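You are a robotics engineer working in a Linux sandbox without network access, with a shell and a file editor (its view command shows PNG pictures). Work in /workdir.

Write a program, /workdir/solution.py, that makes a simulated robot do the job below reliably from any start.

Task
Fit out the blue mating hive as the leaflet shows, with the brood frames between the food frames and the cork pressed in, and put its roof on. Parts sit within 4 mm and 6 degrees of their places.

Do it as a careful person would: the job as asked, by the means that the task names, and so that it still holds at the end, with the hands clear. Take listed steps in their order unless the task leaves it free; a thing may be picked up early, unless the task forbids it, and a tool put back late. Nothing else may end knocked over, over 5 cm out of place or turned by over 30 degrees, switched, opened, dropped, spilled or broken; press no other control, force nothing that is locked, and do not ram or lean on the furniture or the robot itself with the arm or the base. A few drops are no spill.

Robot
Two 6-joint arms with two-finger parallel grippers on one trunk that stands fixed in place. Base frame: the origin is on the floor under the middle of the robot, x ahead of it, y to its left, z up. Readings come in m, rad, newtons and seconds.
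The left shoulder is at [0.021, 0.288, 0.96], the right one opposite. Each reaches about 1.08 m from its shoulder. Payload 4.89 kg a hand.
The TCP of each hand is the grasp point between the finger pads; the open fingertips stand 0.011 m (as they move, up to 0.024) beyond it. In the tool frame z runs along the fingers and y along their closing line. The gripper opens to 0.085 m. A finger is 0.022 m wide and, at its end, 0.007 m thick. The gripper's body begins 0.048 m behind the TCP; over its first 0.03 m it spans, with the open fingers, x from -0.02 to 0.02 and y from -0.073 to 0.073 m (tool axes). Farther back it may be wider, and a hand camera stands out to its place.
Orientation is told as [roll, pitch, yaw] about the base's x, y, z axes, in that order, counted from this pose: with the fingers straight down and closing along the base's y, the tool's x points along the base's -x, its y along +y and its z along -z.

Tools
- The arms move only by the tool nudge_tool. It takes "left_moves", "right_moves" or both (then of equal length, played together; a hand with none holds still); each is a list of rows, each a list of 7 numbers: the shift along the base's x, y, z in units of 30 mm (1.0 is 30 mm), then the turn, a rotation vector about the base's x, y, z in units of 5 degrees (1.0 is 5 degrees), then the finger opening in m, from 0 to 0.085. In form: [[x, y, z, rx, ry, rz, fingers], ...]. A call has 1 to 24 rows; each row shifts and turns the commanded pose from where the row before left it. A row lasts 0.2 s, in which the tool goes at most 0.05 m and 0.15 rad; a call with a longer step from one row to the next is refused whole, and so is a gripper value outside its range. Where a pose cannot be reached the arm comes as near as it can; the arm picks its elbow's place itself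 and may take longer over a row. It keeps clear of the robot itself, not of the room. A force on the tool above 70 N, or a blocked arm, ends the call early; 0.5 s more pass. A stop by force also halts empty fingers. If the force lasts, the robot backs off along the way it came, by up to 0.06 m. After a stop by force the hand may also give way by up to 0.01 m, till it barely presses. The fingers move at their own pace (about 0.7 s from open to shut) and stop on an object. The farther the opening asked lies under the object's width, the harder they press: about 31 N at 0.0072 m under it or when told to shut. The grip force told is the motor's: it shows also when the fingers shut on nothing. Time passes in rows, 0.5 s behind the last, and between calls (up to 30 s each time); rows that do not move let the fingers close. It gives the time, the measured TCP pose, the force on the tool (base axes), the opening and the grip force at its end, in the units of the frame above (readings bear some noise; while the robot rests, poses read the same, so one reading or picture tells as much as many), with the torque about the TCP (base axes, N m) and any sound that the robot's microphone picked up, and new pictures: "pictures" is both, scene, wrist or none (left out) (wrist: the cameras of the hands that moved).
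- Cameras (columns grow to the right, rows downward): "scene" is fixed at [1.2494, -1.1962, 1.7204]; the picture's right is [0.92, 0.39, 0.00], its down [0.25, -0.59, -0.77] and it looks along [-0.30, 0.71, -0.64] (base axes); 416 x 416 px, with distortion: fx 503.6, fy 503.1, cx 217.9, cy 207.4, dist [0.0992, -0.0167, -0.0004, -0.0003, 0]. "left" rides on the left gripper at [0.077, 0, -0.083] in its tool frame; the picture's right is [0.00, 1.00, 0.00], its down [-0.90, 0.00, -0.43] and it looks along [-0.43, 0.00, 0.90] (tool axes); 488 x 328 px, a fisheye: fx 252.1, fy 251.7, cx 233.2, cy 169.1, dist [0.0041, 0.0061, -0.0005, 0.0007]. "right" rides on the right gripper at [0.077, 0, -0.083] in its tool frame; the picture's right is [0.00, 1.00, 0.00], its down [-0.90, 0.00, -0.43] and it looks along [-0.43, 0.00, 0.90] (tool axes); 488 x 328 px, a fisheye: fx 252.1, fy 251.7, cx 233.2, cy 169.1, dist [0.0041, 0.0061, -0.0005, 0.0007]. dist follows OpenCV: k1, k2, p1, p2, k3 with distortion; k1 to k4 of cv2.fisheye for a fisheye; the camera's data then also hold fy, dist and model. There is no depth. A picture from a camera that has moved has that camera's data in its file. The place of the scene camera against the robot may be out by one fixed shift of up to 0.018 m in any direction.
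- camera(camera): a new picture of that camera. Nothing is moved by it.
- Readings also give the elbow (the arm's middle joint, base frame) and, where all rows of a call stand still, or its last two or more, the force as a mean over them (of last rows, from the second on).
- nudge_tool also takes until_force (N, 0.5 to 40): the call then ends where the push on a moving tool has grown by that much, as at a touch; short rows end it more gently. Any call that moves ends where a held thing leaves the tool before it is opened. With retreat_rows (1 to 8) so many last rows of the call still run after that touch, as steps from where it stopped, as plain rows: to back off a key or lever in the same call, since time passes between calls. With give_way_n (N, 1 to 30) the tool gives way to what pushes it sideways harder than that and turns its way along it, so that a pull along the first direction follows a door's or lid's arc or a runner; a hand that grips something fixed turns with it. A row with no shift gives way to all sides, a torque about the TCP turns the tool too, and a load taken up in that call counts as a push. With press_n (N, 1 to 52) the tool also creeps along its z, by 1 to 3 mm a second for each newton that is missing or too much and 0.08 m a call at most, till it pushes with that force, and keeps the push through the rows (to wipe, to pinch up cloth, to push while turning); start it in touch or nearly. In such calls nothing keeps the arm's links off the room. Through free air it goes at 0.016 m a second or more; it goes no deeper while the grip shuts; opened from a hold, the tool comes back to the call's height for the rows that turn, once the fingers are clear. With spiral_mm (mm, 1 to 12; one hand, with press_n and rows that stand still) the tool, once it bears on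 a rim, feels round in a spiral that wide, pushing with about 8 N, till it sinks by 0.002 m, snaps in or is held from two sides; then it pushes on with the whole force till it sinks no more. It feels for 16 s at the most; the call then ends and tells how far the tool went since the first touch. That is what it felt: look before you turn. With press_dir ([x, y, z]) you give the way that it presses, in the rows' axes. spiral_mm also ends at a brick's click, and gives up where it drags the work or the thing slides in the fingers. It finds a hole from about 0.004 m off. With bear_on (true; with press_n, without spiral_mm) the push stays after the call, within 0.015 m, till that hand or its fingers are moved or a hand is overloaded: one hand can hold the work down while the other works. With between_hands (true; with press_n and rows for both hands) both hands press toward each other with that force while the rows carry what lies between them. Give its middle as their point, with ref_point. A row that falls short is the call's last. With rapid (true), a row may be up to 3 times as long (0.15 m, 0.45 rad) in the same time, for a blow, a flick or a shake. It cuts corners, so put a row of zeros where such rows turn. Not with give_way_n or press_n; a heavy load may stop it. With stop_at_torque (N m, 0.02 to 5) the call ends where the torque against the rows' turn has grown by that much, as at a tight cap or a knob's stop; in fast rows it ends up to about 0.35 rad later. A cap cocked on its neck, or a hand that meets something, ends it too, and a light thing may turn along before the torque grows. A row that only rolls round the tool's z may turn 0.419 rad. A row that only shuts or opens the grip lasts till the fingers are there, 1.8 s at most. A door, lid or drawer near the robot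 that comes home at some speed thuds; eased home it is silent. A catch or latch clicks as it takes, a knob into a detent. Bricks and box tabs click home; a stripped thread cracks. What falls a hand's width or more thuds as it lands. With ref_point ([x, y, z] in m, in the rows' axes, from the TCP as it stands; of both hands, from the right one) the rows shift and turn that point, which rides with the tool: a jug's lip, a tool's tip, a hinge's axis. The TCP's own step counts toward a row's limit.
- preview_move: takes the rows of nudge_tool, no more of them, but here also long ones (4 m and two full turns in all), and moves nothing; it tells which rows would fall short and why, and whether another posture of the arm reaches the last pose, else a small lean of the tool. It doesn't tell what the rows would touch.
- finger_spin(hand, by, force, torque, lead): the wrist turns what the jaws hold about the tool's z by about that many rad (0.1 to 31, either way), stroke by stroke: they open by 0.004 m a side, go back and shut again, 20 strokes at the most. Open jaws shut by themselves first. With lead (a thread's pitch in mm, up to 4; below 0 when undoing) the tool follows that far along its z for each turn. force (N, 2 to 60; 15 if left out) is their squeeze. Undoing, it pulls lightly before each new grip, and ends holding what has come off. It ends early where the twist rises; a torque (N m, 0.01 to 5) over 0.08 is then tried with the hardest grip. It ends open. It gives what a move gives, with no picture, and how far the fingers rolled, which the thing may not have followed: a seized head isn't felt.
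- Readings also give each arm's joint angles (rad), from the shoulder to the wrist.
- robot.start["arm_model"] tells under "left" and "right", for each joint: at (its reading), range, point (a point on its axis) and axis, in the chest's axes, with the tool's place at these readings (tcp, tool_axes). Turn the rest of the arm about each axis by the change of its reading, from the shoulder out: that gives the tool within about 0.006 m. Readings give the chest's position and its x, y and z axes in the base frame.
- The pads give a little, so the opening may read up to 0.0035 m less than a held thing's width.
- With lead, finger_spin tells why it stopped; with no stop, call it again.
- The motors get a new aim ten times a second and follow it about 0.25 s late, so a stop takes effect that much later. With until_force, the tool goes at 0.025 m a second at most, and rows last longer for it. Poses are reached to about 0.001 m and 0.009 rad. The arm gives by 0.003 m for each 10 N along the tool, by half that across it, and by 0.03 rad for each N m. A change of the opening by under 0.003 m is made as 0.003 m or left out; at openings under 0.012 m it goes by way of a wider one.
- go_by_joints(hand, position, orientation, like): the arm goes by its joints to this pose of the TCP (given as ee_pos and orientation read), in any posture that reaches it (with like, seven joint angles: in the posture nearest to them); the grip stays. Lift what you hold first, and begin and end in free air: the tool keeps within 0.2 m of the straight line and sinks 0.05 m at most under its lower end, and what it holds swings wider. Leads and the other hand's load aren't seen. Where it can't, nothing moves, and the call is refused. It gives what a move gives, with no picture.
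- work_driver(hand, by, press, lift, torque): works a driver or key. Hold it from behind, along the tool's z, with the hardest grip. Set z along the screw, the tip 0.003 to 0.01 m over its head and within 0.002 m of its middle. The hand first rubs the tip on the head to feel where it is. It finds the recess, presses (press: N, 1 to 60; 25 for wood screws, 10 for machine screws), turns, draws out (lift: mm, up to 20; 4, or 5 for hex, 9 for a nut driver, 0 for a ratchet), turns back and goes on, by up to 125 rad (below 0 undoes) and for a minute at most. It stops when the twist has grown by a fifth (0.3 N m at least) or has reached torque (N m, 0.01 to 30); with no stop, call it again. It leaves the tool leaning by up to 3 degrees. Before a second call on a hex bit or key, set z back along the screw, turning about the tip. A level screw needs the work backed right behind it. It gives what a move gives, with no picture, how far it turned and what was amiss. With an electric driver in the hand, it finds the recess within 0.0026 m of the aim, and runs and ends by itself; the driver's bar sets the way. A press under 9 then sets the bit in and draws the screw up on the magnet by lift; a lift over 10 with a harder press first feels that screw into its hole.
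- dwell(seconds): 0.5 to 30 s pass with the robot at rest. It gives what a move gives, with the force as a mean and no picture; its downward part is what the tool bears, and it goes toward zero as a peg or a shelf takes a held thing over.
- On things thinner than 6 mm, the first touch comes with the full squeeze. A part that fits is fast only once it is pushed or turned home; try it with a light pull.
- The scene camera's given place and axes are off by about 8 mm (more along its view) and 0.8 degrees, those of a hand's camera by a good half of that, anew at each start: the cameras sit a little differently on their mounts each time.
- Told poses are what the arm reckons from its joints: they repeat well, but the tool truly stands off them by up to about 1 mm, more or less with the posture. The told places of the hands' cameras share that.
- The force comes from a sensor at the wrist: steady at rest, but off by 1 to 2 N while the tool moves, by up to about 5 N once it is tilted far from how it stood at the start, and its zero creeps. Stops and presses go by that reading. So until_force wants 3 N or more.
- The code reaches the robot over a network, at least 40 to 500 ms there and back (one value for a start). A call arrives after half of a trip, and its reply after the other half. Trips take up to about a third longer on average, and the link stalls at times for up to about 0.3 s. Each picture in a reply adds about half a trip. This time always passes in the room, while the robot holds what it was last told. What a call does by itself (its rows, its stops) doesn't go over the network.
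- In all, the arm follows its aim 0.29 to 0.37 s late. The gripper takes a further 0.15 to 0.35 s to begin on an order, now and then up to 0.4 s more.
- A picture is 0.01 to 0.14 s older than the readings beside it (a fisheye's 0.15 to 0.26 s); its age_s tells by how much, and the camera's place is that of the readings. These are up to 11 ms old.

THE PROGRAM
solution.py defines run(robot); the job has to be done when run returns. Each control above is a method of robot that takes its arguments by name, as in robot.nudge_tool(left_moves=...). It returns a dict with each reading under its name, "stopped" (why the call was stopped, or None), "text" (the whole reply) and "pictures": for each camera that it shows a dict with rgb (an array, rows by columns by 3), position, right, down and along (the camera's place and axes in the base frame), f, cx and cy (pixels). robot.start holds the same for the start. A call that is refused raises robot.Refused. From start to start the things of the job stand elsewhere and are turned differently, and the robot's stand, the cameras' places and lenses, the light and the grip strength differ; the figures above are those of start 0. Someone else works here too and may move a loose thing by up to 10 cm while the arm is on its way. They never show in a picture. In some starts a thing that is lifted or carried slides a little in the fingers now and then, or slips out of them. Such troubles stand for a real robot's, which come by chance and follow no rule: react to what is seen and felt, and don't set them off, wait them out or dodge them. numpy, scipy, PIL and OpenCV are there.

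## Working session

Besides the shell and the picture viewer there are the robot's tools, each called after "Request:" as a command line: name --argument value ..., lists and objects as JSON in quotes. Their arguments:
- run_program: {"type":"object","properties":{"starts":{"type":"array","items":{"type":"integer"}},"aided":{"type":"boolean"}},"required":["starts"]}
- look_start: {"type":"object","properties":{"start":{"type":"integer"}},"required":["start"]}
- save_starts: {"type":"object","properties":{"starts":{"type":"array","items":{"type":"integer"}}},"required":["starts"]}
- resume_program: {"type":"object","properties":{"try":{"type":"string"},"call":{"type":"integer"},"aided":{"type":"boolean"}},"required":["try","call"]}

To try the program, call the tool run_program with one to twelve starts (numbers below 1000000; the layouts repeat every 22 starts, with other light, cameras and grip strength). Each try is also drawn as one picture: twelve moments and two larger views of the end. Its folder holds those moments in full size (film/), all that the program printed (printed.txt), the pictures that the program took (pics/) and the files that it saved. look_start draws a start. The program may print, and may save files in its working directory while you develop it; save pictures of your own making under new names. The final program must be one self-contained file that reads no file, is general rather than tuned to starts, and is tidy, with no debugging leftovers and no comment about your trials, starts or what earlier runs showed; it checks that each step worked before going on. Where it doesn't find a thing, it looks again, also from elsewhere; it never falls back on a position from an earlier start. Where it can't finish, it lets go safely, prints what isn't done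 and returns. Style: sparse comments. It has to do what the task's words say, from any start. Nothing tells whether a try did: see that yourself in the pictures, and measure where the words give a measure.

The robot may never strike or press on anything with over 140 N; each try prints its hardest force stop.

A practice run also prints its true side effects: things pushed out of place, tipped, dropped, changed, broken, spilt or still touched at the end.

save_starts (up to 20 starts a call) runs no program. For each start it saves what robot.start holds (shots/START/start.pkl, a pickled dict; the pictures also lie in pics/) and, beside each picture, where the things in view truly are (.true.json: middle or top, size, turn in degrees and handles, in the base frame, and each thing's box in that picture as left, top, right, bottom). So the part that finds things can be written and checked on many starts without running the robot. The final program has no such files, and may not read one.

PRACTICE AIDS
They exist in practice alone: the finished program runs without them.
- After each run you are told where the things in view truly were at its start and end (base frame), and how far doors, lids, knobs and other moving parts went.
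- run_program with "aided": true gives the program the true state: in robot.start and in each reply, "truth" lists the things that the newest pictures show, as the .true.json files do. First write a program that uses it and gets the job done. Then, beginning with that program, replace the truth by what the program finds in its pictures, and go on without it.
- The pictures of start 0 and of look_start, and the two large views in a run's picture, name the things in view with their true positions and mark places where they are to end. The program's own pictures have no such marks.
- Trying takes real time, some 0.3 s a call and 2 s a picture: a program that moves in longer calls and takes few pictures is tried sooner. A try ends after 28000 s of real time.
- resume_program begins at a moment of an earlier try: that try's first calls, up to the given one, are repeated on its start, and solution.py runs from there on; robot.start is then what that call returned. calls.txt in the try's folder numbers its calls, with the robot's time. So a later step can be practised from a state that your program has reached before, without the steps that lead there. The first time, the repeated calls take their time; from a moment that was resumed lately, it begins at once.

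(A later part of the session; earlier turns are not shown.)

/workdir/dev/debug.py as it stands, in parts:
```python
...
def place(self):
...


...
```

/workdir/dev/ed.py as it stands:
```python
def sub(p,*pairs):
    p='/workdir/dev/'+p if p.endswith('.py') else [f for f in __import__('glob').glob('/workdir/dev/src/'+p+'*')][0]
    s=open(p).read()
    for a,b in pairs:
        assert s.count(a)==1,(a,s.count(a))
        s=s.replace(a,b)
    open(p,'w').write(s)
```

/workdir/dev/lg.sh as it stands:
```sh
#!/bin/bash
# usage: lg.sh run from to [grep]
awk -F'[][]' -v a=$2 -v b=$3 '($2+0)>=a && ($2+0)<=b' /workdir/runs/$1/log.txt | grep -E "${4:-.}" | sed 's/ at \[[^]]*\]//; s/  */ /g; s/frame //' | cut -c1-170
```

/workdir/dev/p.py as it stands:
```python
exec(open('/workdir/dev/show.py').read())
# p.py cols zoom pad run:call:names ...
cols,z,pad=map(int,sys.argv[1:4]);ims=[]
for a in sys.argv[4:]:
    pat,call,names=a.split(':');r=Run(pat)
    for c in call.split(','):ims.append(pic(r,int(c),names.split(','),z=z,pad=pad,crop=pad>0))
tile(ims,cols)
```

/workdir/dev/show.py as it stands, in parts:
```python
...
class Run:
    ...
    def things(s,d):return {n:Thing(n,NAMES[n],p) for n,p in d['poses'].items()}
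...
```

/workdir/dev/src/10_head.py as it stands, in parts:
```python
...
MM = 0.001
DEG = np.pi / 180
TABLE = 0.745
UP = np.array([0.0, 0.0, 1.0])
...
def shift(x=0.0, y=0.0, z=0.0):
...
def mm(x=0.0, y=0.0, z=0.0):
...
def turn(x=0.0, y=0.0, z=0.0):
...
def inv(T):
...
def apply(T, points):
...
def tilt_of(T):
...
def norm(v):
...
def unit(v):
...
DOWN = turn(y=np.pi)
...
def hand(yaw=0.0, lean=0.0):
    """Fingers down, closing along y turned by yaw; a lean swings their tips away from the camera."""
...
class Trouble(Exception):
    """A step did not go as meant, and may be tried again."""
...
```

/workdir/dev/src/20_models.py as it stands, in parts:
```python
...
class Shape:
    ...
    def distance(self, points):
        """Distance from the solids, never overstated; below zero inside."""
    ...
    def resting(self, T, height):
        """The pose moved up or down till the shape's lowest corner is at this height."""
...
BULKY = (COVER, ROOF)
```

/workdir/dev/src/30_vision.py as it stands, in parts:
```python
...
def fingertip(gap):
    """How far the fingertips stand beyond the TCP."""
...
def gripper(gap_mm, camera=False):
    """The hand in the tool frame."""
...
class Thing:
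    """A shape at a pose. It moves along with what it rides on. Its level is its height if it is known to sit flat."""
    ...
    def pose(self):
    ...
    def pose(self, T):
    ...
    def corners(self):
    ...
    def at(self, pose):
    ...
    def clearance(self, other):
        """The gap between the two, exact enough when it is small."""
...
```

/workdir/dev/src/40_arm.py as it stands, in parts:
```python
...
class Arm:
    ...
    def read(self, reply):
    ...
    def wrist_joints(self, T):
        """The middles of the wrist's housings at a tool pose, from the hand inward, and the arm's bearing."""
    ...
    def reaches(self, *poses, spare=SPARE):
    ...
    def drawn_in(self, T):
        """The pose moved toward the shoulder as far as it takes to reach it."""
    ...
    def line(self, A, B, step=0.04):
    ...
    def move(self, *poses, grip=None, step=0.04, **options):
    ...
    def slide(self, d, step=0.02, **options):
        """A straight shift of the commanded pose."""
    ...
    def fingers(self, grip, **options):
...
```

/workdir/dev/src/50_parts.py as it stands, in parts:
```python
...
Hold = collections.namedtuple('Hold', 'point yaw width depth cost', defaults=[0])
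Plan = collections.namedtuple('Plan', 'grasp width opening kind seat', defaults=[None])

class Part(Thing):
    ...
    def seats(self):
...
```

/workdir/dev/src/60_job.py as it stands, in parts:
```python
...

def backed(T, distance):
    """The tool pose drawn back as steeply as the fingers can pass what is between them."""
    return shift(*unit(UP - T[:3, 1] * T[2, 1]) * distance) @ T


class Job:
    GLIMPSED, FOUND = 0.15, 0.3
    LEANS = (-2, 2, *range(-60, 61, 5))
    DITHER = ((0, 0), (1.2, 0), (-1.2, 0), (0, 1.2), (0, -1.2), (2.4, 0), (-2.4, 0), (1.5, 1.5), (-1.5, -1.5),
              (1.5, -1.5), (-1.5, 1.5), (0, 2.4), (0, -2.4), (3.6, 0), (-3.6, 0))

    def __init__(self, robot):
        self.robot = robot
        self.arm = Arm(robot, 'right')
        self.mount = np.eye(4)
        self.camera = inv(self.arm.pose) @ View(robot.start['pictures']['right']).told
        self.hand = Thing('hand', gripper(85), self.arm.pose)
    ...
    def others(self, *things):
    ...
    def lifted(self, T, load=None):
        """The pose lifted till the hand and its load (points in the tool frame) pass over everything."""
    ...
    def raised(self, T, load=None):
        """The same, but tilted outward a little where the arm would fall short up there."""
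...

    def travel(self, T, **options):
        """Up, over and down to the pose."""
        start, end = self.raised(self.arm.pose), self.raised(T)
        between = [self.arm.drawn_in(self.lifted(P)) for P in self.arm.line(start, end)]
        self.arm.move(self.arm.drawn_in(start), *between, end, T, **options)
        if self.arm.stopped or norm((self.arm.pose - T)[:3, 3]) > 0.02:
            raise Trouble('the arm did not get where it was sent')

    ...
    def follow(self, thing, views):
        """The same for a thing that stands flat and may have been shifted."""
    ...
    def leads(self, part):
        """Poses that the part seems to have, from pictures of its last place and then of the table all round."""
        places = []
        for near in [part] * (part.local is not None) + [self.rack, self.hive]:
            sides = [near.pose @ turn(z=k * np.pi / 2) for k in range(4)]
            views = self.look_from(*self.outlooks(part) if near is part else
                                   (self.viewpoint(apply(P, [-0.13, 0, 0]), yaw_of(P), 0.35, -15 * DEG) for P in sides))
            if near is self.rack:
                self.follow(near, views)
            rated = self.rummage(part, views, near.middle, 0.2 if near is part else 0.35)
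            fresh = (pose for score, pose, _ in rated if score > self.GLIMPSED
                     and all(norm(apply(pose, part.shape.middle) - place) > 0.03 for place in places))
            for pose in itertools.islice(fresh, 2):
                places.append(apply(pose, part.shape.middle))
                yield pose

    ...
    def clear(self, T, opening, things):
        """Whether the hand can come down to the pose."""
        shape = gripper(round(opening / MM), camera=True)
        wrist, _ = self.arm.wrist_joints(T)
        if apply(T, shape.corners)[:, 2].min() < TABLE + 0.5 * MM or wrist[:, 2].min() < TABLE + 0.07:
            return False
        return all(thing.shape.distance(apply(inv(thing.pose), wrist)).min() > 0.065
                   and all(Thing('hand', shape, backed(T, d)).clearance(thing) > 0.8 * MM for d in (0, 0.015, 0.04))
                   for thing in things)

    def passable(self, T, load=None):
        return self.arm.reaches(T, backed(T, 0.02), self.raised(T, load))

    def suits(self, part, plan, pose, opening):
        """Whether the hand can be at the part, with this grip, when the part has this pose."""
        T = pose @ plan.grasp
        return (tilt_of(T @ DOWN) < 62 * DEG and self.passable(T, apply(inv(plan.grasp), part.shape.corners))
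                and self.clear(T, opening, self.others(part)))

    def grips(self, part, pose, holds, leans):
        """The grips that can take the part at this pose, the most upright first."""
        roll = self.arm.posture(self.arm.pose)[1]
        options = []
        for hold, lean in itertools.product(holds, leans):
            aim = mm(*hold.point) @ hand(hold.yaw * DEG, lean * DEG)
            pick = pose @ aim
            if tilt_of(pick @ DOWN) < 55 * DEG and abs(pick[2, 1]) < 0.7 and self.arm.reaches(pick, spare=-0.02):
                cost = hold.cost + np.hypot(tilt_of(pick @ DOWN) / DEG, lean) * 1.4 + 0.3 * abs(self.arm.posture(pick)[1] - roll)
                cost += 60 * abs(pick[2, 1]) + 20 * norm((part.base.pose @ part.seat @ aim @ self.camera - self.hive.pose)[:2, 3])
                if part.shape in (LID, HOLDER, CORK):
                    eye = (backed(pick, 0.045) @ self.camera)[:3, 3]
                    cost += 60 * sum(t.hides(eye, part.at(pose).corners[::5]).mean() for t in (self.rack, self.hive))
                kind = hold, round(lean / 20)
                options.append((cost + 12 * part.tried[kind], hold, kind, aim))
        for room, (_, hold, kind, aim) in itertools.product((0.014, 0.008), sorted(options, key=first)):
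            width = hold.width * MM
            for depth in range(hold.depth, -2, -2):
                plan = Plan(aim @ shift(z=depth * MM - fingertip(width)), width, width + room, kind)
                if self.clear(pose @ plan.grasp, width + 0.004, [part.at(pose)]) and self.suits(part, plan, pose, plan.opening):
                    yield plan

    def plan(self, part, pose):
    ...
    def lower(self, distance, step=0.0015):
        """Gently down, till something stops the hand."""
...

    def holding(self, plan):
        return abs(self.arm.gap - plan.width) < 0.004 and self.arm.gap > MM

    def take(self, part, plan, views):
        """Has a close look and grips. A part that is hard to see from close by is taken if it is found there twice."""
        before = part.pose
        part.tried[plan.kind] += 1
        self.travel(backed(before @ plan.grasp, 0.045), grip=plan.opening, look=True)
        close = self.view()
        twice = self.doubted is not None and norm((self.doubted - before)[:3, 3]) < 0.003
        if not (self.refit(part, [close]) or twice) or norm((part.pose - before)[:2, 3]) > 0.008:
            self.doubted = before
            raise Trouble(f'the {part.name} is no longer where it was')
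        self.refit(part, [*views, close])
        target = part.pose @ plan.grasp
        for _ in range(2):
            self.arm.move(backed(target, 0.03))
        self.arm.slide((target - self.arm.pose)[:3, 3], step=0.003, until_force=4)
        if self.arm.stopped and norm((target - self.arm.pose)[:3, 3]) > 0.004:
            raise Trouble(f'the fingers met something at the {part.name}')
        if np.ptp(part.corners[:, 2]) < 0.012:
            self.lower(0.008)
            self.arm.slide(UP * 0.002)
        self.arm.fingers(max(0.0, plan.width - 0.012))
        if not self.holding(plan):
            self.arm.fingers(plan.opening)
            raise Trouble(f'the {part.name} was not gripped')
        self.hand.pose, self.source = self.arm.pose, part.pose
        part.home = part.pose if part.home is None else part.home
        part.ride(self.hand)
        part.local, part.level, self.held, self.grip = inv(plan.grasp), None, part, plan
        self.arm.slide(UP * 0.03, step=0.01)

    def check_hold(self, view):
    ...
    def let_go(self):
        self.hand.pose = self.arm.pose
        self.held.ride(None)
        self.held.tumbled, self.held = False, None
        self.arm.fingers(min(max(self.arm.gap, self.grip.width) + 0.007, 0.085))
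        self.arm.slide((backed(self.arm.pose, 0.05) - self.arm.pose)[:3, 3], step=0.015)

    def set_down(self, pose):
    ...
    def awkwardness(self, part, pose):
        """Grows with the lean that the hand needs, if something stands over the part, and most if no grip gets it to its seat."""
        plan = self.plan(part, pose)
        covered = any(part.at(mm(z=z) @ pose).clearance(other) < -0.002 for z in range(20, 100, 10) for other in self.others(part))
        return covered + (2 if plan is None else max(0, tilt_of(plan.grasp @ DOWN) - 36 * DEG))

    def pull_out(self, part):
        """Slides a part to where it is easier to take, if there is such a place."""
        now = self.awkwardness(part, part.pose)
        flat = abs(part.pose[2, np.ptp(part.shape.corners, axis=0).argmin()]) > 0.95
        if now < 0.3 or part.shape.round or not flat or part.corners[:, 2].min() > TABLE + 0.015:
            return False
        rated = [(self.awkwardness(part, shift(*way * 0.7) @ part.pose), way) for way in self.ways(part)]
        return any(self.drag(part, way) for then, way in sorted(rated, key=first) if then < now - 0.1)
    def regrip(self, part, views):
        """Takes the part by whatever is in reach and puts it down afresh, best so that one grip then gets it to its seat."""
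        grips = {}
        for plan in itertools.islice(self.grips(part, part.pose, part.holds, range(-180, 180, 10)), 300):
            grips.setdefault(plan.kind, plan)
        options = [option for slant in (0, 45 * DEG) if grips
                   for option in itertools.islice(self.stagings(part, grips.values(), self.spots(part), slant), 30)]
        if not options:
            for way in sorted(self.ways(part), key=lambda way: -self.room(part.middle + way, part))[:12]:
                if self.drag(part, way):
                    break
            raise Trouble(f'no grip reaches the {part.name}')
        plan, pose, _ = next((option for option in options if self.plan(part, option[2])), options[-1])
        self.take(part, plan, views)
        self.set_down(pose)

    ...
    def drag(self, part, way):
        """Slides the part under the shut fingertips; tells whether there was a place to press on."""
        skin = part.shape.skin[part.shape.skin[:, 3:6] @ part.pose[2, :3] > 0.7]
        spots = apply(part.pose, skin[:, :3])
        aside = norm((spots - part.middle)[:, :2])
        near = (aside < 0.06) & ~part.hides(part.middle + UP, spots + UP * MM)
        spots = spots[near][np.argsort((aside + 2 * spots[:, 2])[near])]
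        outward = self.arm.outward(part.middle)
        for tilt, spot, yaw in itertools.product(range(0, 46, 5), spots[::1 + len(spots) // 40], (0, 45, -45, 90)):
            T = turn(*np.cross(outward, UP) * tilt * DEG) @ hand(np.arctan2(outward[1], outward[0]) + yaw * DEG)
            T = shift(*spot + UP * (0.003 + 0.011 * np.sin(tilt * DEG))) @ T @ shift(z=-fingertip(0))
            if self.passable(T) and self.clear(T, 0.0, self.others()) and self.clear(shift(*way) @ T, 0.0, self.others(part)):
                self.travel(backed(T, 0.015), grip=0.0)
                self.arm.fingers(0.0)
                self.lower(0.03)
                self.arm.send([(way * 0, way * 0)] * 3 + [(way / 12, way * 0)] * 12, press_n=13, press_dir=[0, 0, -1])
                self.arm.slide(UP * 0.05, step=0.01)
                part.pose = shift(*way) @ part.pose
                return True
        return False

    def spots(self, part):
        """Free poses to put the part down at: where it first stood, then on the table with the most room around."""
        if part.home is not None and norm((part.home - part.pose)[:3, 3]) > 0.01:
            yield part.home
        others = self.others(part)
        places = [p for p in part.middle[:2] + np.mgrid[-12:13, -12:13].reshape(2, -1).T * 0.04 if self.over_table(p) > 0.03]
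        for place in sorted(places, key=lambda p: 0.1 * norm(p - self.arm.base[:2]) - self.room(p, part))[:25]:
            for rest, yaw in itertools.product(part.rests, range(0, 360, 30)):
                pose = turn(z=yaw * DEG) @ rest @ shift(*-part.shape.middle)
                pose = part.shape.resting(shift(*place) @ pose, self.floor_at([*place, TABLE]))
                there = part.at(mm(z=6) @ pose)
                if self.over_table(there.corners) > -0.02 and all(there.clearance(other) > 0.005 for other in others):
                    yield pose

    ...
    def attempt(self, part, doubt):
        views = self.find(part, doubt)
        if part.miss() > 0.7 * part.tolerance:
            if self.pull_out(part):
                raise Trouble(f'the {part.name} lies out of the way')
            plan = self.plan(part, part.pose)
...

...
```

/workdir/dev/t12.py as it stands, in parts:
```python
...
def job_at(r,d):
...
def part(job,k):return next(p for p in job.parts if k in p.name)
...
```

View /workdir/runs/027_start142/film.png

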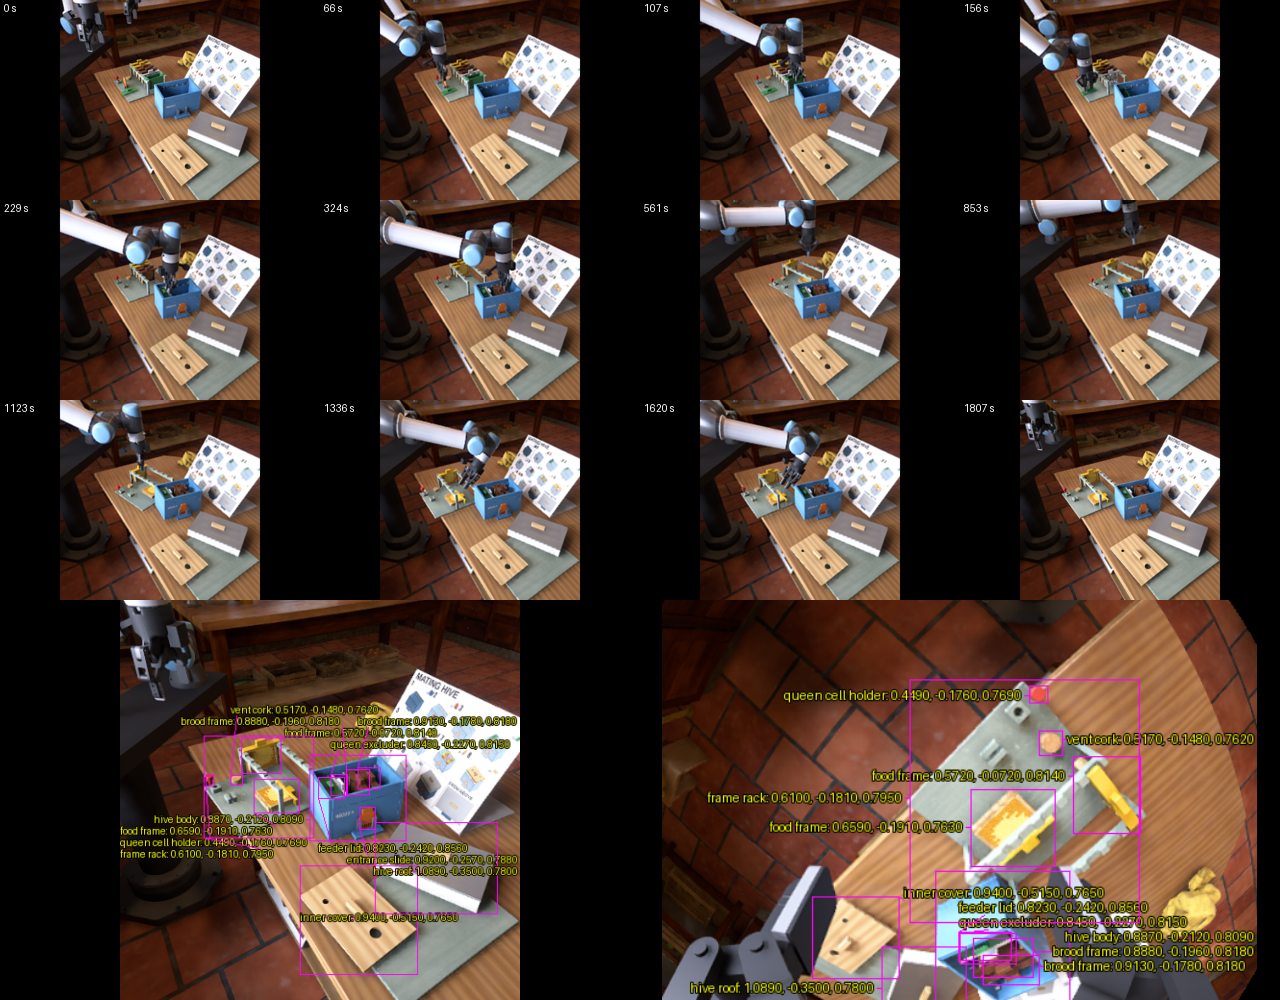

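```bash
cd /workdir; dev/lg.sh 027_start137 0 8 'holder'; dev/lg.sh 027_start137 182 215 | grep -v 'match hive' | cut -c1-150; python3 dev/p.py 3 1 0 027_start137:185,186,199:holder 2>&1 | tail -3
```

```text
[6] match queen cell holder True score 0.70 yaw -0.0 tilt 0.1 | err [-0.7 0.9 -0.1] dyaw 18.0 truetilt 0
[184] match inner cover True score 0.68 yaw 64.3 tilt 0.8 | err [ 0.1 1.9 -0.5] dyaw 0.3 truetilt 0
[184] SEATED inner cover 2.4 [ 1.1 0.2 -0.5]
[185] match queen cell holder True score 0.74 yaw -0.0 tilt 0.1 | err [-1.2 0.4 -0. ] dyaw 18.0 truetilt 0
[185] plan queen cell holder w 20 grasp yaw 30 lean 0 tip [0. 0. 2.] seat yaw 0 0.6s
[185] plan queen cell holder w 20 grasp yaw 30 lean 0 tip [0. 0. 2.] seat yaw 0 0.5s
[186] match queen cell holder False score 0.00 yaw -0.0 tilt 0.1 | err [-90.2 -18.6 8. ] dyaw 65.0 truetilt 73
[186] attempt TROUBLE the queen cell holder is no longer where it was
[188] match inner cover True score 0.63 yaw 64.1 tilt 0.1 | err [-0.1 1.3 0.4] dyaw 0.1 truetilt 0
[189] match queen cell holder False score 0.00 yaw -0.0 tilt 0.1 | err [-90.2 -18.6 8. ] dyaw 65.0 truetilt 73
[194] rummage queen cell holder r0.2 n4 4s 
[194] 0.68 False yaw -168.2 tilt 73.3 | err [ 1. 1.6 -0.2] dyaw 76.8 truetilt 73 
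[194] 0.25 False yaw 28.7 tilt 73.8 | err [-3.3 4. -0.2] dyaw -86.3 truetilt 73
[199] rummage queen cell holder r0.03 n4 1s 
[199] 0.67 False yaw -169.0 tilt 73.2 | err [ 0.8 1.5 -0.5] dyaw 76.0 truetilt 73 
[199] 0.24 False yaw 31.4 tilt 74.0 | err [-2.9 2.1 -1.2] dyaw -83.6 truetilt 73
[199] found queen cell holder False yaw -169.0 tilt 73.2 | err [ 0.8 1.5 -0.5] dyaw 76.0 truetilt 73
[199] plan NONE queen cell holder 1.8s
[199] plan NONE queen cell holder 2.6s
[199] no drag queen cell holder [ -13.4 -119.3 0. ]
[199] no drag queen cell holder [-65.2 -62.1 0. ]
[199] no drag queen cell holder [-40. -80.6 0. ]
[199] no drag queen cell holder [ 28.2 -116.6 0. ]
[199] no drag queen cell holder [17.8 35.8 0. ]
[199] no drag queen cell holder [29. 27.6 0. ]
[199] no drag queen cell holder [-82.5 -36. 0. ]
[199] no drag queen cell holder [36.7 16. 0. ]
[199] no drag queen cell holder [ 86.3 -25.4 0. ]
[199] no drag queen cell holder [59.9 3.8 0. ]
[199] no drag queen cell holder [-14.1 58.3 0. ]
[199] no drag queen cell holder [ 4.5 39.8 0. ]
[199] attempt TROUBLE no grip reaches the queen cell holder
[201] match inner cover True score 0.64 yaw 64.2 tilt 0.1 | err [0. 1.6 0.3] dyaw 0.2 truetilt 0
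[206] rummage queen cell holder r0.2 n4 4s 
[206] 0.67 False yaw -169.2 tilt 73.1 | err [ 0.8 1.6 -0.4] dyaw 75.8 truetilt 73 
[206] 0.28 False yaw 14.1 tilt 73.8 | err [-3.5 3.9 -0.6] dyaw 79.1 truetilt 73
[213] rummage queen cell holder r0.03 n4 1s 
[213] 0.67 False yaw -169.3 tilt 73.2 | err [ 0.9 1.5 -0.6] dyaw 75.7 truetilt 73 
[213] 0.26 False yaw 27.9 tilt 73.9 | err [-2.4 0.7 -0.4] dyaw -87.1 truetilt 73
[213] found queen cell holder False yaw -169.3 tilt 73.2 | err [ 0.9 1.5 -0.6] dyaw 75.7 truetilt 73
[213] plan NONE queen cell holder 2.3s
[213] plan NONE queen cell holder 2.2s
[213] no drag queen cell holder [ -13.4 -119.3 0. ]
[213] no drag queen cell holder [-65.2 -62.1 0. ]
[213] no drag queen cell holder [-40. -80.6 0. ]
[213] no drag queen cell holder [ 28.2 -116.6 0. ]
[213] no drag queen cell holder [17.8 35.8 0. ]
[213] no drag queen cell holder [29. 27.6 0. ]
[213] no drag queen cell holder [-82.5 -36. 0. ]
[213] no drag queen cell holder [36.7 16. 0. ]
[213] no drag queen cell holder [59.9 3.8 0. ]
[213] no drag queen cell holder [ 86.3 -25.4 0. ]
[213] no drag queen cell holder [-14.1 58.3 0. ]
[213] no drag queen cell holder [ 4.5 39.8 0. ]
[213] attempt TROUBLE no grip reaches the queen cell holder
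[215] match inner cover True score 0.64 yaw 64.1 tilt 0.1 | err [-0.2 1.4 0.4] dyaw 0.1 truetilt 0
```

View /workdir/view/m.png

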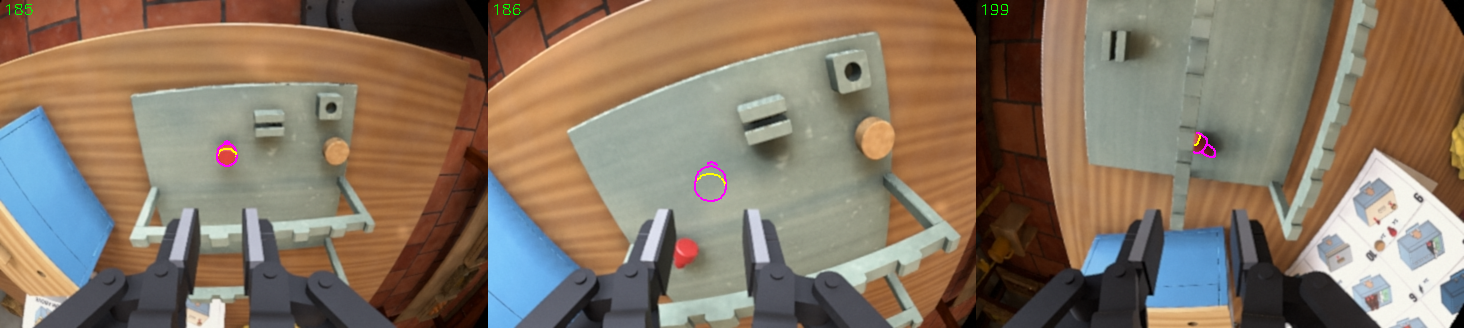

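```bash
cd /workdir; sed -n '/^HIVE/,$p' dev/src/20_models.py | cut -c1-190; grep -n 'RAIL\b\|LEDGE\|RIM\b\|BOARD' dev/src/10_head.py dev/src/20_models.py | head -5; cat dev/t18.py
```

```text
HIVE = Shape([block(10, 132, 0, RIM, 'blue', x=97 * s) for s in BOTH]
             + [block(184, 6, 0, RIM, 'blue', y=63 * s) for s in BOTH]
             + [block(184, 10, 0, LEDGE, 'blue', y=55 * s) for s in BOTH]
             + [block(184, 100, 0, 10, 'blue'), block(80, 26, 0, 8, 'blue', y=-79)]
             + [block(6, 5.5, 8, 42, 'grey', x=24 * s, y=-68.75) for s in BOTH]
             + [block(12, 3, 8, 42, 'grey', x=21 * s, y=-73) for s in BOTH]
             + [box(x0, x1, 55 * s - 5, 55 * s + 5, LEDGE, 105, 'grey') for s in BOTH for x0, x1 in
                ((-92, -80), (-58, -48.5), (-37, -32.5), (-9.7, -1.5), (21.2, 29.5), (52, 60.5), (82.6, 92))], pitch=4)
RACK = Shape([block(248, 250, 0, BOARD, 'grey'), block(30, 20, BOARD, 20, 'grey', x=-21.5, y=-85),
              block(25, 25, BOARD, 28, 'grey', x=-88, y=-102)]
             + [block(248, 13, 85, 100, 'grey', y=y) for y in (-1.5, 110.5)]
             + [block(10, 10, BOARD, 85, 'grey', x=119 * s, y=y) for s in BOTH for y in (-1.5, 110.5)], pitch=6)
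LOADED_RACK = Shape([block(248, 250, 0, BOARD, 'grey'), block(38, 92, 34, 102, 'green', x=RACK_SLOTS[-1], y=54.5)]
                    + [block(20, 118, RAIL, 102, colour, x=x, y=54.5)
                       for x, colour in zip(RACK_SLOTS, ('yellow', 'yellow', 'brown', 'brown'))], pitch=6)
LEAFLET = Shape([(block(420, 3, 0, 0, 'grey')[0], block(420, 3, 265, 265, 'grey', y=135)[0], 'grey')], pitch=8)
SLIDE = Shape([block(40.2, 4, 0, 50, 'orange'), block(28, 4, 50, 66, 'orange')], pitch=1.5)
FEEDER = Shape([block(3, 92, -60, 8, 'green', x=17.5 * s) for s in BOTH]
               + [block(32, 3, -60, 8, 'green', y=44.5 * s) for s in BOTH]
               + [block(20, 13, 0, 8, 'green', y=52.5 * s) for s in BOTH] + [block(32, 86, -60, -57, 'green')])
LID = Shape([block(38, 92, 0, 3, 'green'), block(12, 26, 3, 18, 'green'), block(30, 84, -5, 0, 'green')], pitch=2)
EXCLUDER = Shape([block(8.4, 118, 0, 8, 'grey'), block(8.4, 30, 8, 25, 'grey'), block(4.4, 95, -80, 0, 'grey')])
BROOD = frame_shape('brown')
FOOD = frame_shape('yellow')
COVER = Shape([block(204, 132, 0, 7, 'wood'), block(182, 118, -4, 0, 'wood'), block(43.5, 13.4, 7, 21, 'wood')],
              holes=[(-60, 0, 7, 22), (56.2, 32, 7, 12)], pitch=4)
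HOLDER = Shape([cone(19.5, 19.5, 0, 11, 'red'), cone(11, 11, -15, 0, 'red'), cone(6.6, 11, -21, -15, 'red')],
               pitch=1.5, round_=True)
CORK = Shape([cone(29.8, 29.8, 0, 11, 'cork'), cone(18, 22, -8, 0, 'cork')], pitch=1.5, round_=True)
ROOF = Shape([block(223, 151, 0, 38, 'grey'), block(58, 14, 38, 58, 'wood')], pitch=4)
BULKY = (COVER, ROOF)
dev/src/20_models.py:101:BOARD, RIM, LEDGE, RAIL = 8, 128, 98, 94
dev/src/20_models.py:111:HIVE = Shape([block(10, 132, 0, RIM, 'blue', x=97 * s) for s in BOTH]
dev/src/20_models.py:112:             + [block(184, 6, 0, RIM, 'blue', y=63 * s) for s in BOTH]
dev/src/20_models.py:113:             + [block(184, 10, 0, LEDGE, 'blue', y=55 * s) for s in BOTH]
dev/src/20_models.py:117:             + [box(x0, x1, 55 * s - 5, 55 * s + 5, LEDGE, 105, 'grey') for s in BOTH for x0, x1 in
# offline: what would be done at each 'found' dump of tumbled parts
__name__='x'
exec(open('/workdir/dev/t12.py').read())
L=[(n,r,d) for n,r,d in cases(sys.argv[1].split(','),lambda d:d['tag'].startswith('found'))]
seen=set()
for n,r,d in L[int(sys.argv[2])::2] if sys.argv[2].isdigit() else [l for l in L if sys.argv[2] in l[2]['tag']]:
    job=job_at(r,d);p=next(p for p in job.parts if p.name==d['tag'][6:]);e,x=terr(p,d)
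    if norm(e)>.015 or tilt_of(p.pose)<.2 or (n,p.name,round(x['tilt']/20)) in seen:continue
    seen.add((n,p.name,round(x['tilt']/20)))
    p.home=next((q['poses'][p.name] for q in r.dumps if p.name in q['poses']),None);p.tumbled=True
    out=[];t=time.time()
    job.travel=lambda *a,**k:None;job.arm.send=lambda *a,**k:None
    job.take=lambda part,plan,v:out.append('take %s y%d lean %d'%(plan.kind[0].point,plan.kind[0].yaw,plan.kind[1]*20))
    job.set_down=lambda P:out.append('down tilt %.0f z %.0f moved %.0f'%(tilt_of(P)/DEG,(P[2,3]-TABLE)*1000,norm((P-p.pose)[:2,3])*1000))
    P0=p.pose;a=job.awkwardness(p,p.pose)
    if job.pull_out(p):out.append('drag %.0f -> %.1f'%(norm((p.pose-P0)[:3,3])*1000,job.awkwardness(p,p.pose)))
    elif pl:=job.plan(p,p.pose):out.append('direct %.0f'%(tilt_of(pl.grasp@DOWN)/DEG))
    else:
        try:job.regrip(p,[])
        except Trouble as e:out.append('NONE')
    print(n,d['call'],p.name,'tilt',x['tilt'],'z %.0f'%((x['centre'][2]-TABLE)*1000),'awk %.1f'%a,*out,'%.0fs'%(time.time()-t),flush=True)
```

```bash
cd /workdir; python3 dev/p.py 3 2 70 027_start142:136,190,233:food 2>&1 | tail -3; grep -c . runs/023*/log.txt | head -20; grep -h 'found .* True' runs/02[2-7]_*/log.txt | wc -l
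```

```text
runs/023_start32/log.txt:179
runs/023_start33/log.txt:196
runs/023_start34/log.txt:189
runs/023_start35/log.txt:189
runs/023_start37/log.txt:190
runs/023_start38/log.txt:257
runs/023_start8/log.txt:201
runs/023_start9/log.txt:201
71
```

View /workdir/view/m.png

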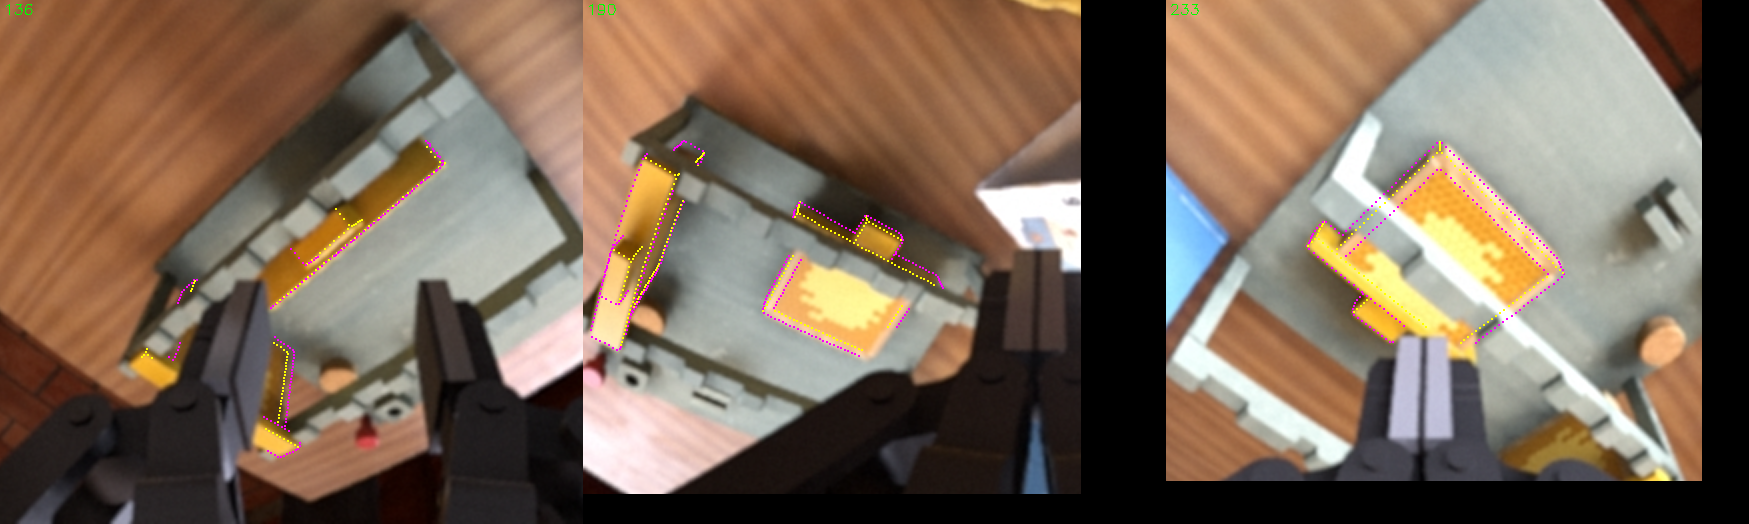

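```bash
cd /workdir; cp -r dev/src dev/old/src_027; sed -n '/^class Shape/,/^def block/p' dev/src/20_models.py | grep -n 'def \|"""'; python3 - <<'E'
import sys;sys.path.insert(0,'/workdir/dev')
from ed import sub
sub('50',("Plan = collections.namedtuple('Plan', 'grasp width opening kind seat', defaults=[None])",
"Plan = collections.namedtuple('Plan', 'grasp width opening kind way seat', defaults=[None])"))
sub('60',
('''def backed(T, distance):
    """The tool pose drawn back as steeply as the fingers can pass what is between them."""
    return shift(*unit(UP - T[:3, 1] * T[2, 1]) * distance) @ T
''','''def steepest(T):
    """The steepest way along which the fingers can pass what is between them."""
    return unit(UP - T[:3, 1] * T[2, 1])
'''),
('''    def travel(self, T, **options):
        """Up, over and down to the pose."""
        start, end = self.raised(self.arm.pose), self.raised(T)
        between = [self.arm.drawn_in(self.lifted(P)) for P in self.arm.line(start, end)]
        self.arm.move(self.arm.drawn_in(start), *between, end, T, **options)
        if self.arm.stopped or norm((self.arm.pose - T)[:3, 3]) > 0.02:
''','''    def travel(self, T, grip=None, look=False):
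        """Up, over and down to the pose; slowly and by feel where that is down among things."""
        start, end = self.raised(self.arm.pose), self.raised(T)
        path = [self.arm.drawn_in(start), *(self.arm.drawn_in(self.lifted(P)) for P in self.arm.line(start, end)), end]
        low = end[2, 3] - T[2, 3] > 0.005
        self.arm.move(*path, *[T] * (not low), grip=grip, look=look and not low)
        if low and not self.arm.stopped:
            self.arm.move(T, look=look, until_force=self.BUMP)
        if self.arm.stopped or norm((self.arm.pose - T)[:3, 3]) > 0.02:
'''),
("    GLIMPSED, FOUND = 0.15, 0.3\n","    GLIMPSED, FOUND = 0.15, 0.3\n    BUMP = 8\n"),
("""            if near is self.rack:
                self.follow(near, views)
""","""            if norm((near.middle - self.rack.middle)[:2]) < 0.15:
                self.follow(self.rack, views)
"""),
('''        """Whether the hand can come down to the pose."""
        shape = gripper(round(opening / MM), camera=True)
        wrist, _ = self.arm.wrist_joints(T)
        if apply(T, shape.corners)[:, 2].min() < TABLE + 0.5 * MM or wrist[:, 2].min() < TABLE + 0.07:
            return False
        return all(thing.shape.distance(apply(inv(thing.pose), wrist)).min() > 0.065
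                   and all(Thing('hand', shape, backed(T, d)).clearance(thing) > 0.8 * MM for d in (0, 0.015, 0.04))
                   for thing in things)

    def passable(self, T, load=None):
        return self.arm.reaches(T, backed(T, 0.02), self.raised(T, load))

    def suits(self, part, plan, pose, opening):
        """Whether the hand can be at the part, with this grip, when the part has this pose."""
        T = pose @ plan.grasp
        return (tilt_of(T @ DOWN) < 62 * DEG and self.passable(T, apply(inv(plan.grasp), part.shape.corners))
                and self.clear(T, opening, self.others(part)))
''','''        """Whether there is room for the hand and the wrist at the pose."""
        body = Thing('hand', gripper(round(opening / MM), camera=True), T)
        wrist, _ = self.arm.wrist_joints(T)
        if body.corners[:, 2].min() < TABLE + 0.5 * MM or wrist[:, 2].min() < TABLE + 0.07:
            return False
        return all(body.clearance(thing) > 0.8 * MM and thing.shape.distance(apply(inv(thing.pose), wrist)).min() > 0.065
                   for thing in things)

    def passable(self, T, load=None):
        return self.arm.reaches(T, shift(*steepest(T) * 0.02) @ T, self.raised(T, load))

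    def way_out(self, T, opening, things, part=None):
        """A shift from the pose after which the hand, with the part or without, can go straight up; None if there is none."""
        load = apply(inv(T), part.corners) if part else None
        if not (self.passable(T, load) and self.clear(T, opening, things)):
            return None
        gaps = {thing: min(0, part.clearance(thing)) - 0.002 for thing in things if part}
        for length, angle in [(0.03, 0), *itertools.product((0.06, 0.12), (30, -30, 55, -55, 80, -80))]:
            way = apply(turn(*T[:3, 1] * angle * DEG), steepest(T) * length)
            path = [shift(*way * k) for k in (0.25, 0.5, 0.75)] + [shift(*way + UP * z) for z in np.arange(0, 0.12, 0.018)]
            if (not angle or self.passable(shift(*way) @ T, load)) and all(
                    self.clear(step @ T, opening, things + [part] * bool(part))
                    and all(part.at(step @ part.pose).clearance(thing) > gap for thing, gap in gaps.items()) for step in path):
                return way
        return None

    def suits(self, part, plan, pose, opening):
        """Whether the hand, with this grip, can bring the part straight down to the pose."""
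        T = pose @ plan.grasp
        return (tilt_of(T @ DOWN) < 62 * DEG and self.passable(T, apply(inv(plan.grasp), part.shape.corners))
                and all(self.clear(shift(*steepest(T) * d) @ T, opening, self.others(part)) for d in (0, 0.015, 0.04, 0.07)))
'''),
("                    eye = (backed(pick, 0.045) @ self.camera)[:3, 3]\n","                    eye = (pick @ self.camera)[:3, 3] + UP * 0.045\n"),
('''        for room, (_, hold, kind, aim) in itertools.product((0.014, 0.008), sorted(options, key=first)):
            width = hold.width * MM
            for depth in range(hold.depth, -2, -2):
                plan = Plan(aim @ shift(z=depth * MM - fingertip(width)), width, width + room, kind)
                if self.clear(pose @ plan.grasp, width + 0.004, [part.at(pose)]) and self.suits(part, plan, pose, plan.opening):
                    yield plan
''','''        for (room, aside), (_, hold, kind, aim) in itertools.product(((14, 0), (8, 0), (8, 5), (8, -5)), sorted(options, key=first)):
            width, there = hold.width * MM, part.at(pose)
            for depth in range(hold.depth, -2, -2):
                grasp = aim @ mm(aside, 0, depth) @ shift(z=-fingertip(width))
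                if self.clear(pose @ grasp, width + 0.004, [there]):
                    way = self.way_out(pose @ grasp, width + room * MM, self.others(part), there)
                    if way is not None:
                        yield Plan(grasp, width, width + room * MM, kind, way)
'''),
("        self.travel(backed(before @ plan.grasp, 0.045), grip=plan.opening, look=True)\n",
 "        self.travel(shift(*plan.way + UP * 0.015) @ before @ plan.grasp, grip=plan.opening, look=True)\n"),
('''        for _ in range(2):
            self.arm.move(backed(target, 0.03))
        self.arm.slide((target - self.arm.pose)[:3, 3], step=0.003, until_force=4)
        if self.arm.stopped and norm((target - self.arm.pose)[:3, 3]) > 0.004:
            raise Trouble(f'the fingers met something at the {part.name}')
        if np.ptp(part.corners[:, 2]) < 0.012:
            self.lower(0.008)
            self.arm.slide(UP * 0.002)
        self.arm.fingers(max(0.0, plan.width - 0.012))
        if not self.holding(plan):
            self.arm.fingers(plan.opening)
            raise Trouble(f'the {part.name} was not gripped')
''','''        if there := self.reach_in(target, plan.way, skim=np.ptp(part.corners[:, 2]) < 0.012):
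            self.arm.fingers(max(0.0, plan.width - 0.012))
        if not (there and self.holding(plan)):
            self.arm.fingers(plan.opening)
            self.arm.move(shift(*plan.way) @ target, until_force=self.BUMP)
            raise Trouble(f'the {part.name} was not gripped')
'''),
("""self.held, self.grip = inv(plan.grasp), None, part, plan
        self.arm.slide(UP * 0.03, step=0.01)
""","""self.held, self.grip = inv(plan.grasp), None, part, plan
        self.arm.slide(plan.way, step=0.01)
"""),
('''    def holding(self, plan):''','''    def reach_in(self, T, way, skim):
        """Goes to the pose against its way out; tells whether it got there. To skim is to feel for the floor and stay just over it."""
        for _ in range(2):
            self.arm.move(shift(*way) @ T, until_force=self.BUMP)
        self.arm.slide((T - self.arm.pose)[:3, 3], step=0.003, until_force=4)
        if self.arm.stopped and norm((T - self.arm.pose)[:3, 3]) > 0.004:
            return False
        if skim:
            self.lower(0.008)
            self.arm.slide(UP * 0.002)
        return True

    def holding(self, plan):'''),
("        self.arm.slide((backed(self.arm.pose, 0.05) - self.arm.pose)[:3, 3], step=0.015)\n","        self.arm.slide(steepest(self.arm.pose) * 0.05, step=0.015)\n"),
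('''        """Grows with the lean that the hand needs, if something stands over the part, and most if no grip gets it to its seat."""
        plan = self.plan(part, pose)
        covered = any(part.at(mm(z=z) @ pose).clearance(other) < -0.002 for z in range(20, 100, 10) for other in self.others(part))
        return covered + (2 if plan is None else max(0, tilt_of(plan.grasp @ DOWN) - 36 * DEG))

    def pull_out(self, part):
        """Slides a part to where it is easier to take, if there is such a place."""
        now = self.awkwardness(part, part.pose)
        flat = abs(part.pose[2, np.ptp(part.shape.corners, axis=0).argmin()]) > 0.95
        if now < 0.3 or part.shape.round or not flat or part.corners[:, 2].min() > TABLE + 0.015:
            return False
''','''        """Grows with the lean that the hand needs, and most if no grip gets the part to its seat."""
        plan = self.plan(part, pose)
        return 2 if plan is None else max(0, tilt_of(plan.grasp @ DOWN) - 36 * DEG)

    def pull_in(self, part):
        """Slides a bulky part that lies flat to where it is easier to take, if there is such a place."""
        if part.shape not in BULKY or tilt_of(part.pose) > 15 * DEG or part.corners[:, 2].min() > TABLE + 0.015:
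            return False
        if (now := self.awkwardness(part, part.pose)) < 0.3:
            return False
'''),
("if self.pull_out(part):","if self.pull_in(part):"),
("                if self.drag(part, way):\n                    break\n","                if (self.drag if part.shape in BULKY else self.push)(part, way):\n                    break\n"),
("                self.travel(backed(T, 0.015), grip=0.0)\n","                self.travel(shift(z=0.015) @ T, grip=0.0)\n"),
('''    def spots(self, part):''','''    def push(self, part, way):
        """Shoves the part along with the shut fingertips; tells whether there was room for them behind it."""
        for tilt, bearing, yaw in itertools.product((0, 25, 45), range(0, 360, 45), range(0, 360, 90)):
            T = shift(*part.middle) @ turn(z=bearing * DEG) @ turn(y=tilt * DEG) @ hand(yaw * DEG) @ shift(z=-fingertip(0))
            T = gripper(0).resting(T, part.corners[:, 2].min() + 0.004)
            while Thing('hand', gripper(0), T).clearance(part) < 0.004:
                T = shift(*unit(way) * -0.005) @ T
            stroke = [shift(*way * k) @ T for k in (1, 0.75, 0.5, 0.25)]
            if self.arm.reaches(T, *stroke) and all(self.clear(P, 0.0, self.others(part)) for P in stroke):
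                if (out := self.way_out(T, 0.0, self.others())) is not None:
                    self.travel(shift(*out) @ T, grip=0.0)
                    self.arm.fingers(0.0)
                    if self.reach_in(T, out, skim=True):
                        self.arm.slide(way, step=0.005, until_force=4)
                        part.pose = shift(*(self.arm.pose - T)[:2, 3]) @ part.pose
                    self.arm.move(T, shift(*out) @ T, until_force=self.BUMP)
                    return True
        return False

    def spots(self, part):'''),
)
E
grep -n 'backed\|pull_out' dev/src/*.py dev/debug.py dev/t1[2-9].py dev/plans.py; sed -i 's/pull_out/pull_in/' dev/t18.py; sed -i "s/Plan(\*d\[\"grip\"\]\[:3\],None,d\[\"grip\"\]\[-1\])/Plan(*d['grip'][:3],None,None,d['grip'][-1])/" dev/t13.py
sed -i "s/^hook('drag'.*/&\nhook('push', lambda self, r, dt, part, way: r and log('pushed', part.name, way * 1000))/" dev/debug.py
python3 - <<'E'
s=open('/workdir/dev/t18.py').read()
s=s.replace("job.travel=lambda *a,**k:None;job.arm.send=lambda *a,**k:None","job.travel=lambda *a,**k:None;job.arm.send=lambda *a,**k:None;job.reach_in=lambda T,w,skim:out.append('push tilt %.0f out %s'%(tilt_of(T@DOWN)/DEG,w*1000))")
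s=s.replace("'take %s y%d lean %d'%(plan.kind[0].point,plan.kind[0].yaw,plan.kind[1]*20)","'take %s y%d lean %d %s'%(plan.kind[0].point,plan.kind[0].yaw,plan.kind[1]*20,np.round(plan.way*1000).astype(int))")
s=s.replace("'direct %.0f'%(tilt_of(pl.grasp@DOWN)/DEG)","'direct %.0f %s'%(tilt_of(pl.grasp@DOWN)/DEG,np.round(pl.way*1000).astype(int))")
open('/workdir/dev/t18.py','w').write(s)
E
(timeout 550 python3 dev/t18.py '022*,023*,024*,027*' 0 > /tmp/a.txt 2>&1 &  timeout 550 python3 dev/t18.py '022*,023*,024*,027*' 1 > /tmp/b.txt 2>&1; wait); cat /tmp/a.txt /tmp/b.txt | sort | cut -c1-200
```

```text
2:    """Convex solids, with points on their edges and faces. Holes are (x, y, z, diameter) in a top face."""
4:    def __init__(self, solids, holes=(), pitch=3.0, round_=False):
41:    def distance(self, points):
42:        """Distance from the solids, never overstated; below zero inside."""
45:    def gap(self, points):
46:        """The least distance of the points, if it is under 0.02."""
50:    def hides(self, eye, points):
51:        """Which points lie behind the solids as seen from the eye."""
59:    def from_above(self, up):
60:        """Some of the face points and outline points that show from this direction."""
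66:    def resting(self, T, height):
67:        """The pose moved up or down till the shape's lowest corner is at this height."""
82:def frame_shape(colour):
dev/t18.py:16:    if job.pull_out(p):out.append('drag %.0f -> %.1f'%(norm((p.pose-P0)[:3,3])*1000,job.awkwardness(p,p.pose)))
022_start18 135 first brood frame tilt 43 z 119 awk 2.0 take (0, 0, -71) y270 lean 140 [-3  3 30] down tilt 116 z 41 moved 59 14s
022_start18 193 first food frame tilt 87 z 54 awk 2.0 NONE 8s
022_start18 289 queen cell holder tilt 90 z 10 awk 2.0 take (0, 0, 6) y150 lean -60 [11  9 26] down tilt 0 z 29 moved 199 12s
022_start18 32 entrance slide tilt 88 z 21 awk 2.0 take (-14, 0, 25) y180 lean -40 [ 0  0 30] down tilt 0 z 8 moved 198 16s
022_start18 321 queen cell holder tilt 73 z 16 awk 2.0 take (0, 0, 6) y345 lean 100 [-7  0 29] down tilt 74 z 17 moved 41 48s
022_start18 378 cork tilt 180 z 17 awk 0.0 direct 30 [-21 -21  52] 4s
022_start18 417 cork tilt 90 z 23 awk 0.4 direct 60 [ -2 -12  28] 15s
022_start18 56 feeder tilt 90 z 19 awk 2.0 push tilt 0 out [  0.0   0.0  30.0] NONE 1s
022_start2 61 entrance slide tilt 90 z 20 awk 2.0 NONE 14s
022_start3 162 second food frame tilt 89 z 18 awk 2.0 push tilt 25 out [  0.0   0.0  30.0] NONE 1s
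022_start3 283 cork tilt 180 z 143 awk 2.0 take (0, 0, 6) y195 lean -160 [ 0  0 30] down tilt 96 z 24 moved 202 37s
022_start6 188 first food frame tilt 89 z 18 awk 0.2 direct 45 [ -52 -106   21] 0s
022_start6 273 first food frame tilt 147 z 57 awk 2.0 push tilt 45 out [  0.0   0.0  30.0] NONE 8s
022_start8 426 cork tilt 30 z 141 awk 0.0 direct 10 [ 0  0 30] 1s
022_start9 46 entrance slide tilt 79 z 8 awk 2.0 take (0, -7, 59) y270 lean -120 [-1 -1 30] down tilt 90 z 2 moved 14 8s
027_start137 199 queen cell holder tilt 73 z 16 awk 2.0 take (0, 0, 6) y15 lean 20 [-50  -5  33] down tilt 0 z 29 moved 88 13s
027_start142 190 first food frame tilt 89 z 18 awk 2.0 push tilt 0 out [  0.0   0.0  30.0] NONE 3s
```

```bash
cd /workdir; cat > dev/t20.py <<'E'
__name__='x'
exec(open('/workdir/dev/t12.py').read())
r=Run(sys.argv[1]);d=r.get(int(sys.argv[2]));job=job_at(r,d);p=part(job,sys.argv[3]);p.tumbled=True
t=time.time();G=list(itertools.islice(job.grips(p,p.pose,p.holds,range(-180,180,10)),400));print(len(G),time.time()-t)
K={}
for g in G:K.setdefault((g.kind[0].point,g.kind[0].yaw,g.kind[1]),g)
for k,g in list(K.items())[:12]:print(k,'lean %.0f'%(tilt_of(g.grasp@DOWN)/DEG),'tilt %.0f'%(tilt_of(p.pose@g.grasp@DOWN)/DEG),apply(g.grasp,[0,0,fingertip(g.width)])*1000,g.way*1000,sum(job.suits(p,g,p.base.pose@s,g.width+.004) for s in p.seats()))
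t=time.time();pl=job.plan(p,p.pose);print(pl and (tilt_of(pl.grasp@DOWN)/DEG,pl.way),time.time()-t)
E
python3 dev/t20.py 027_start137 199 holder;python3 dev/t20.py 027_start142 136 'first food'; cat /tmp/a.txt /tmp/b.txt | grep -c Traceback
```

```text
1 3.4826793670654297
((0, 0, 6), 15, 1) lean 20 tilt 54 [ -4.5  -1.2   4.3] [-49.7  -4.8  33.3] 0
None 2.0038719177246094
2 7.4067370891571045
((0, 0, 17), 180, -4) lean 80 tilt 53 [ -0.1   0.0  22.1] [  0.0  -0.0  30.0] 0
((0, 0, 17), 0, 4) lean 80 tilt 53 [ -0.1   0.0  22.1] [  0.0  -0.0  30.0] 0
None 2.8546125888824463
0
```

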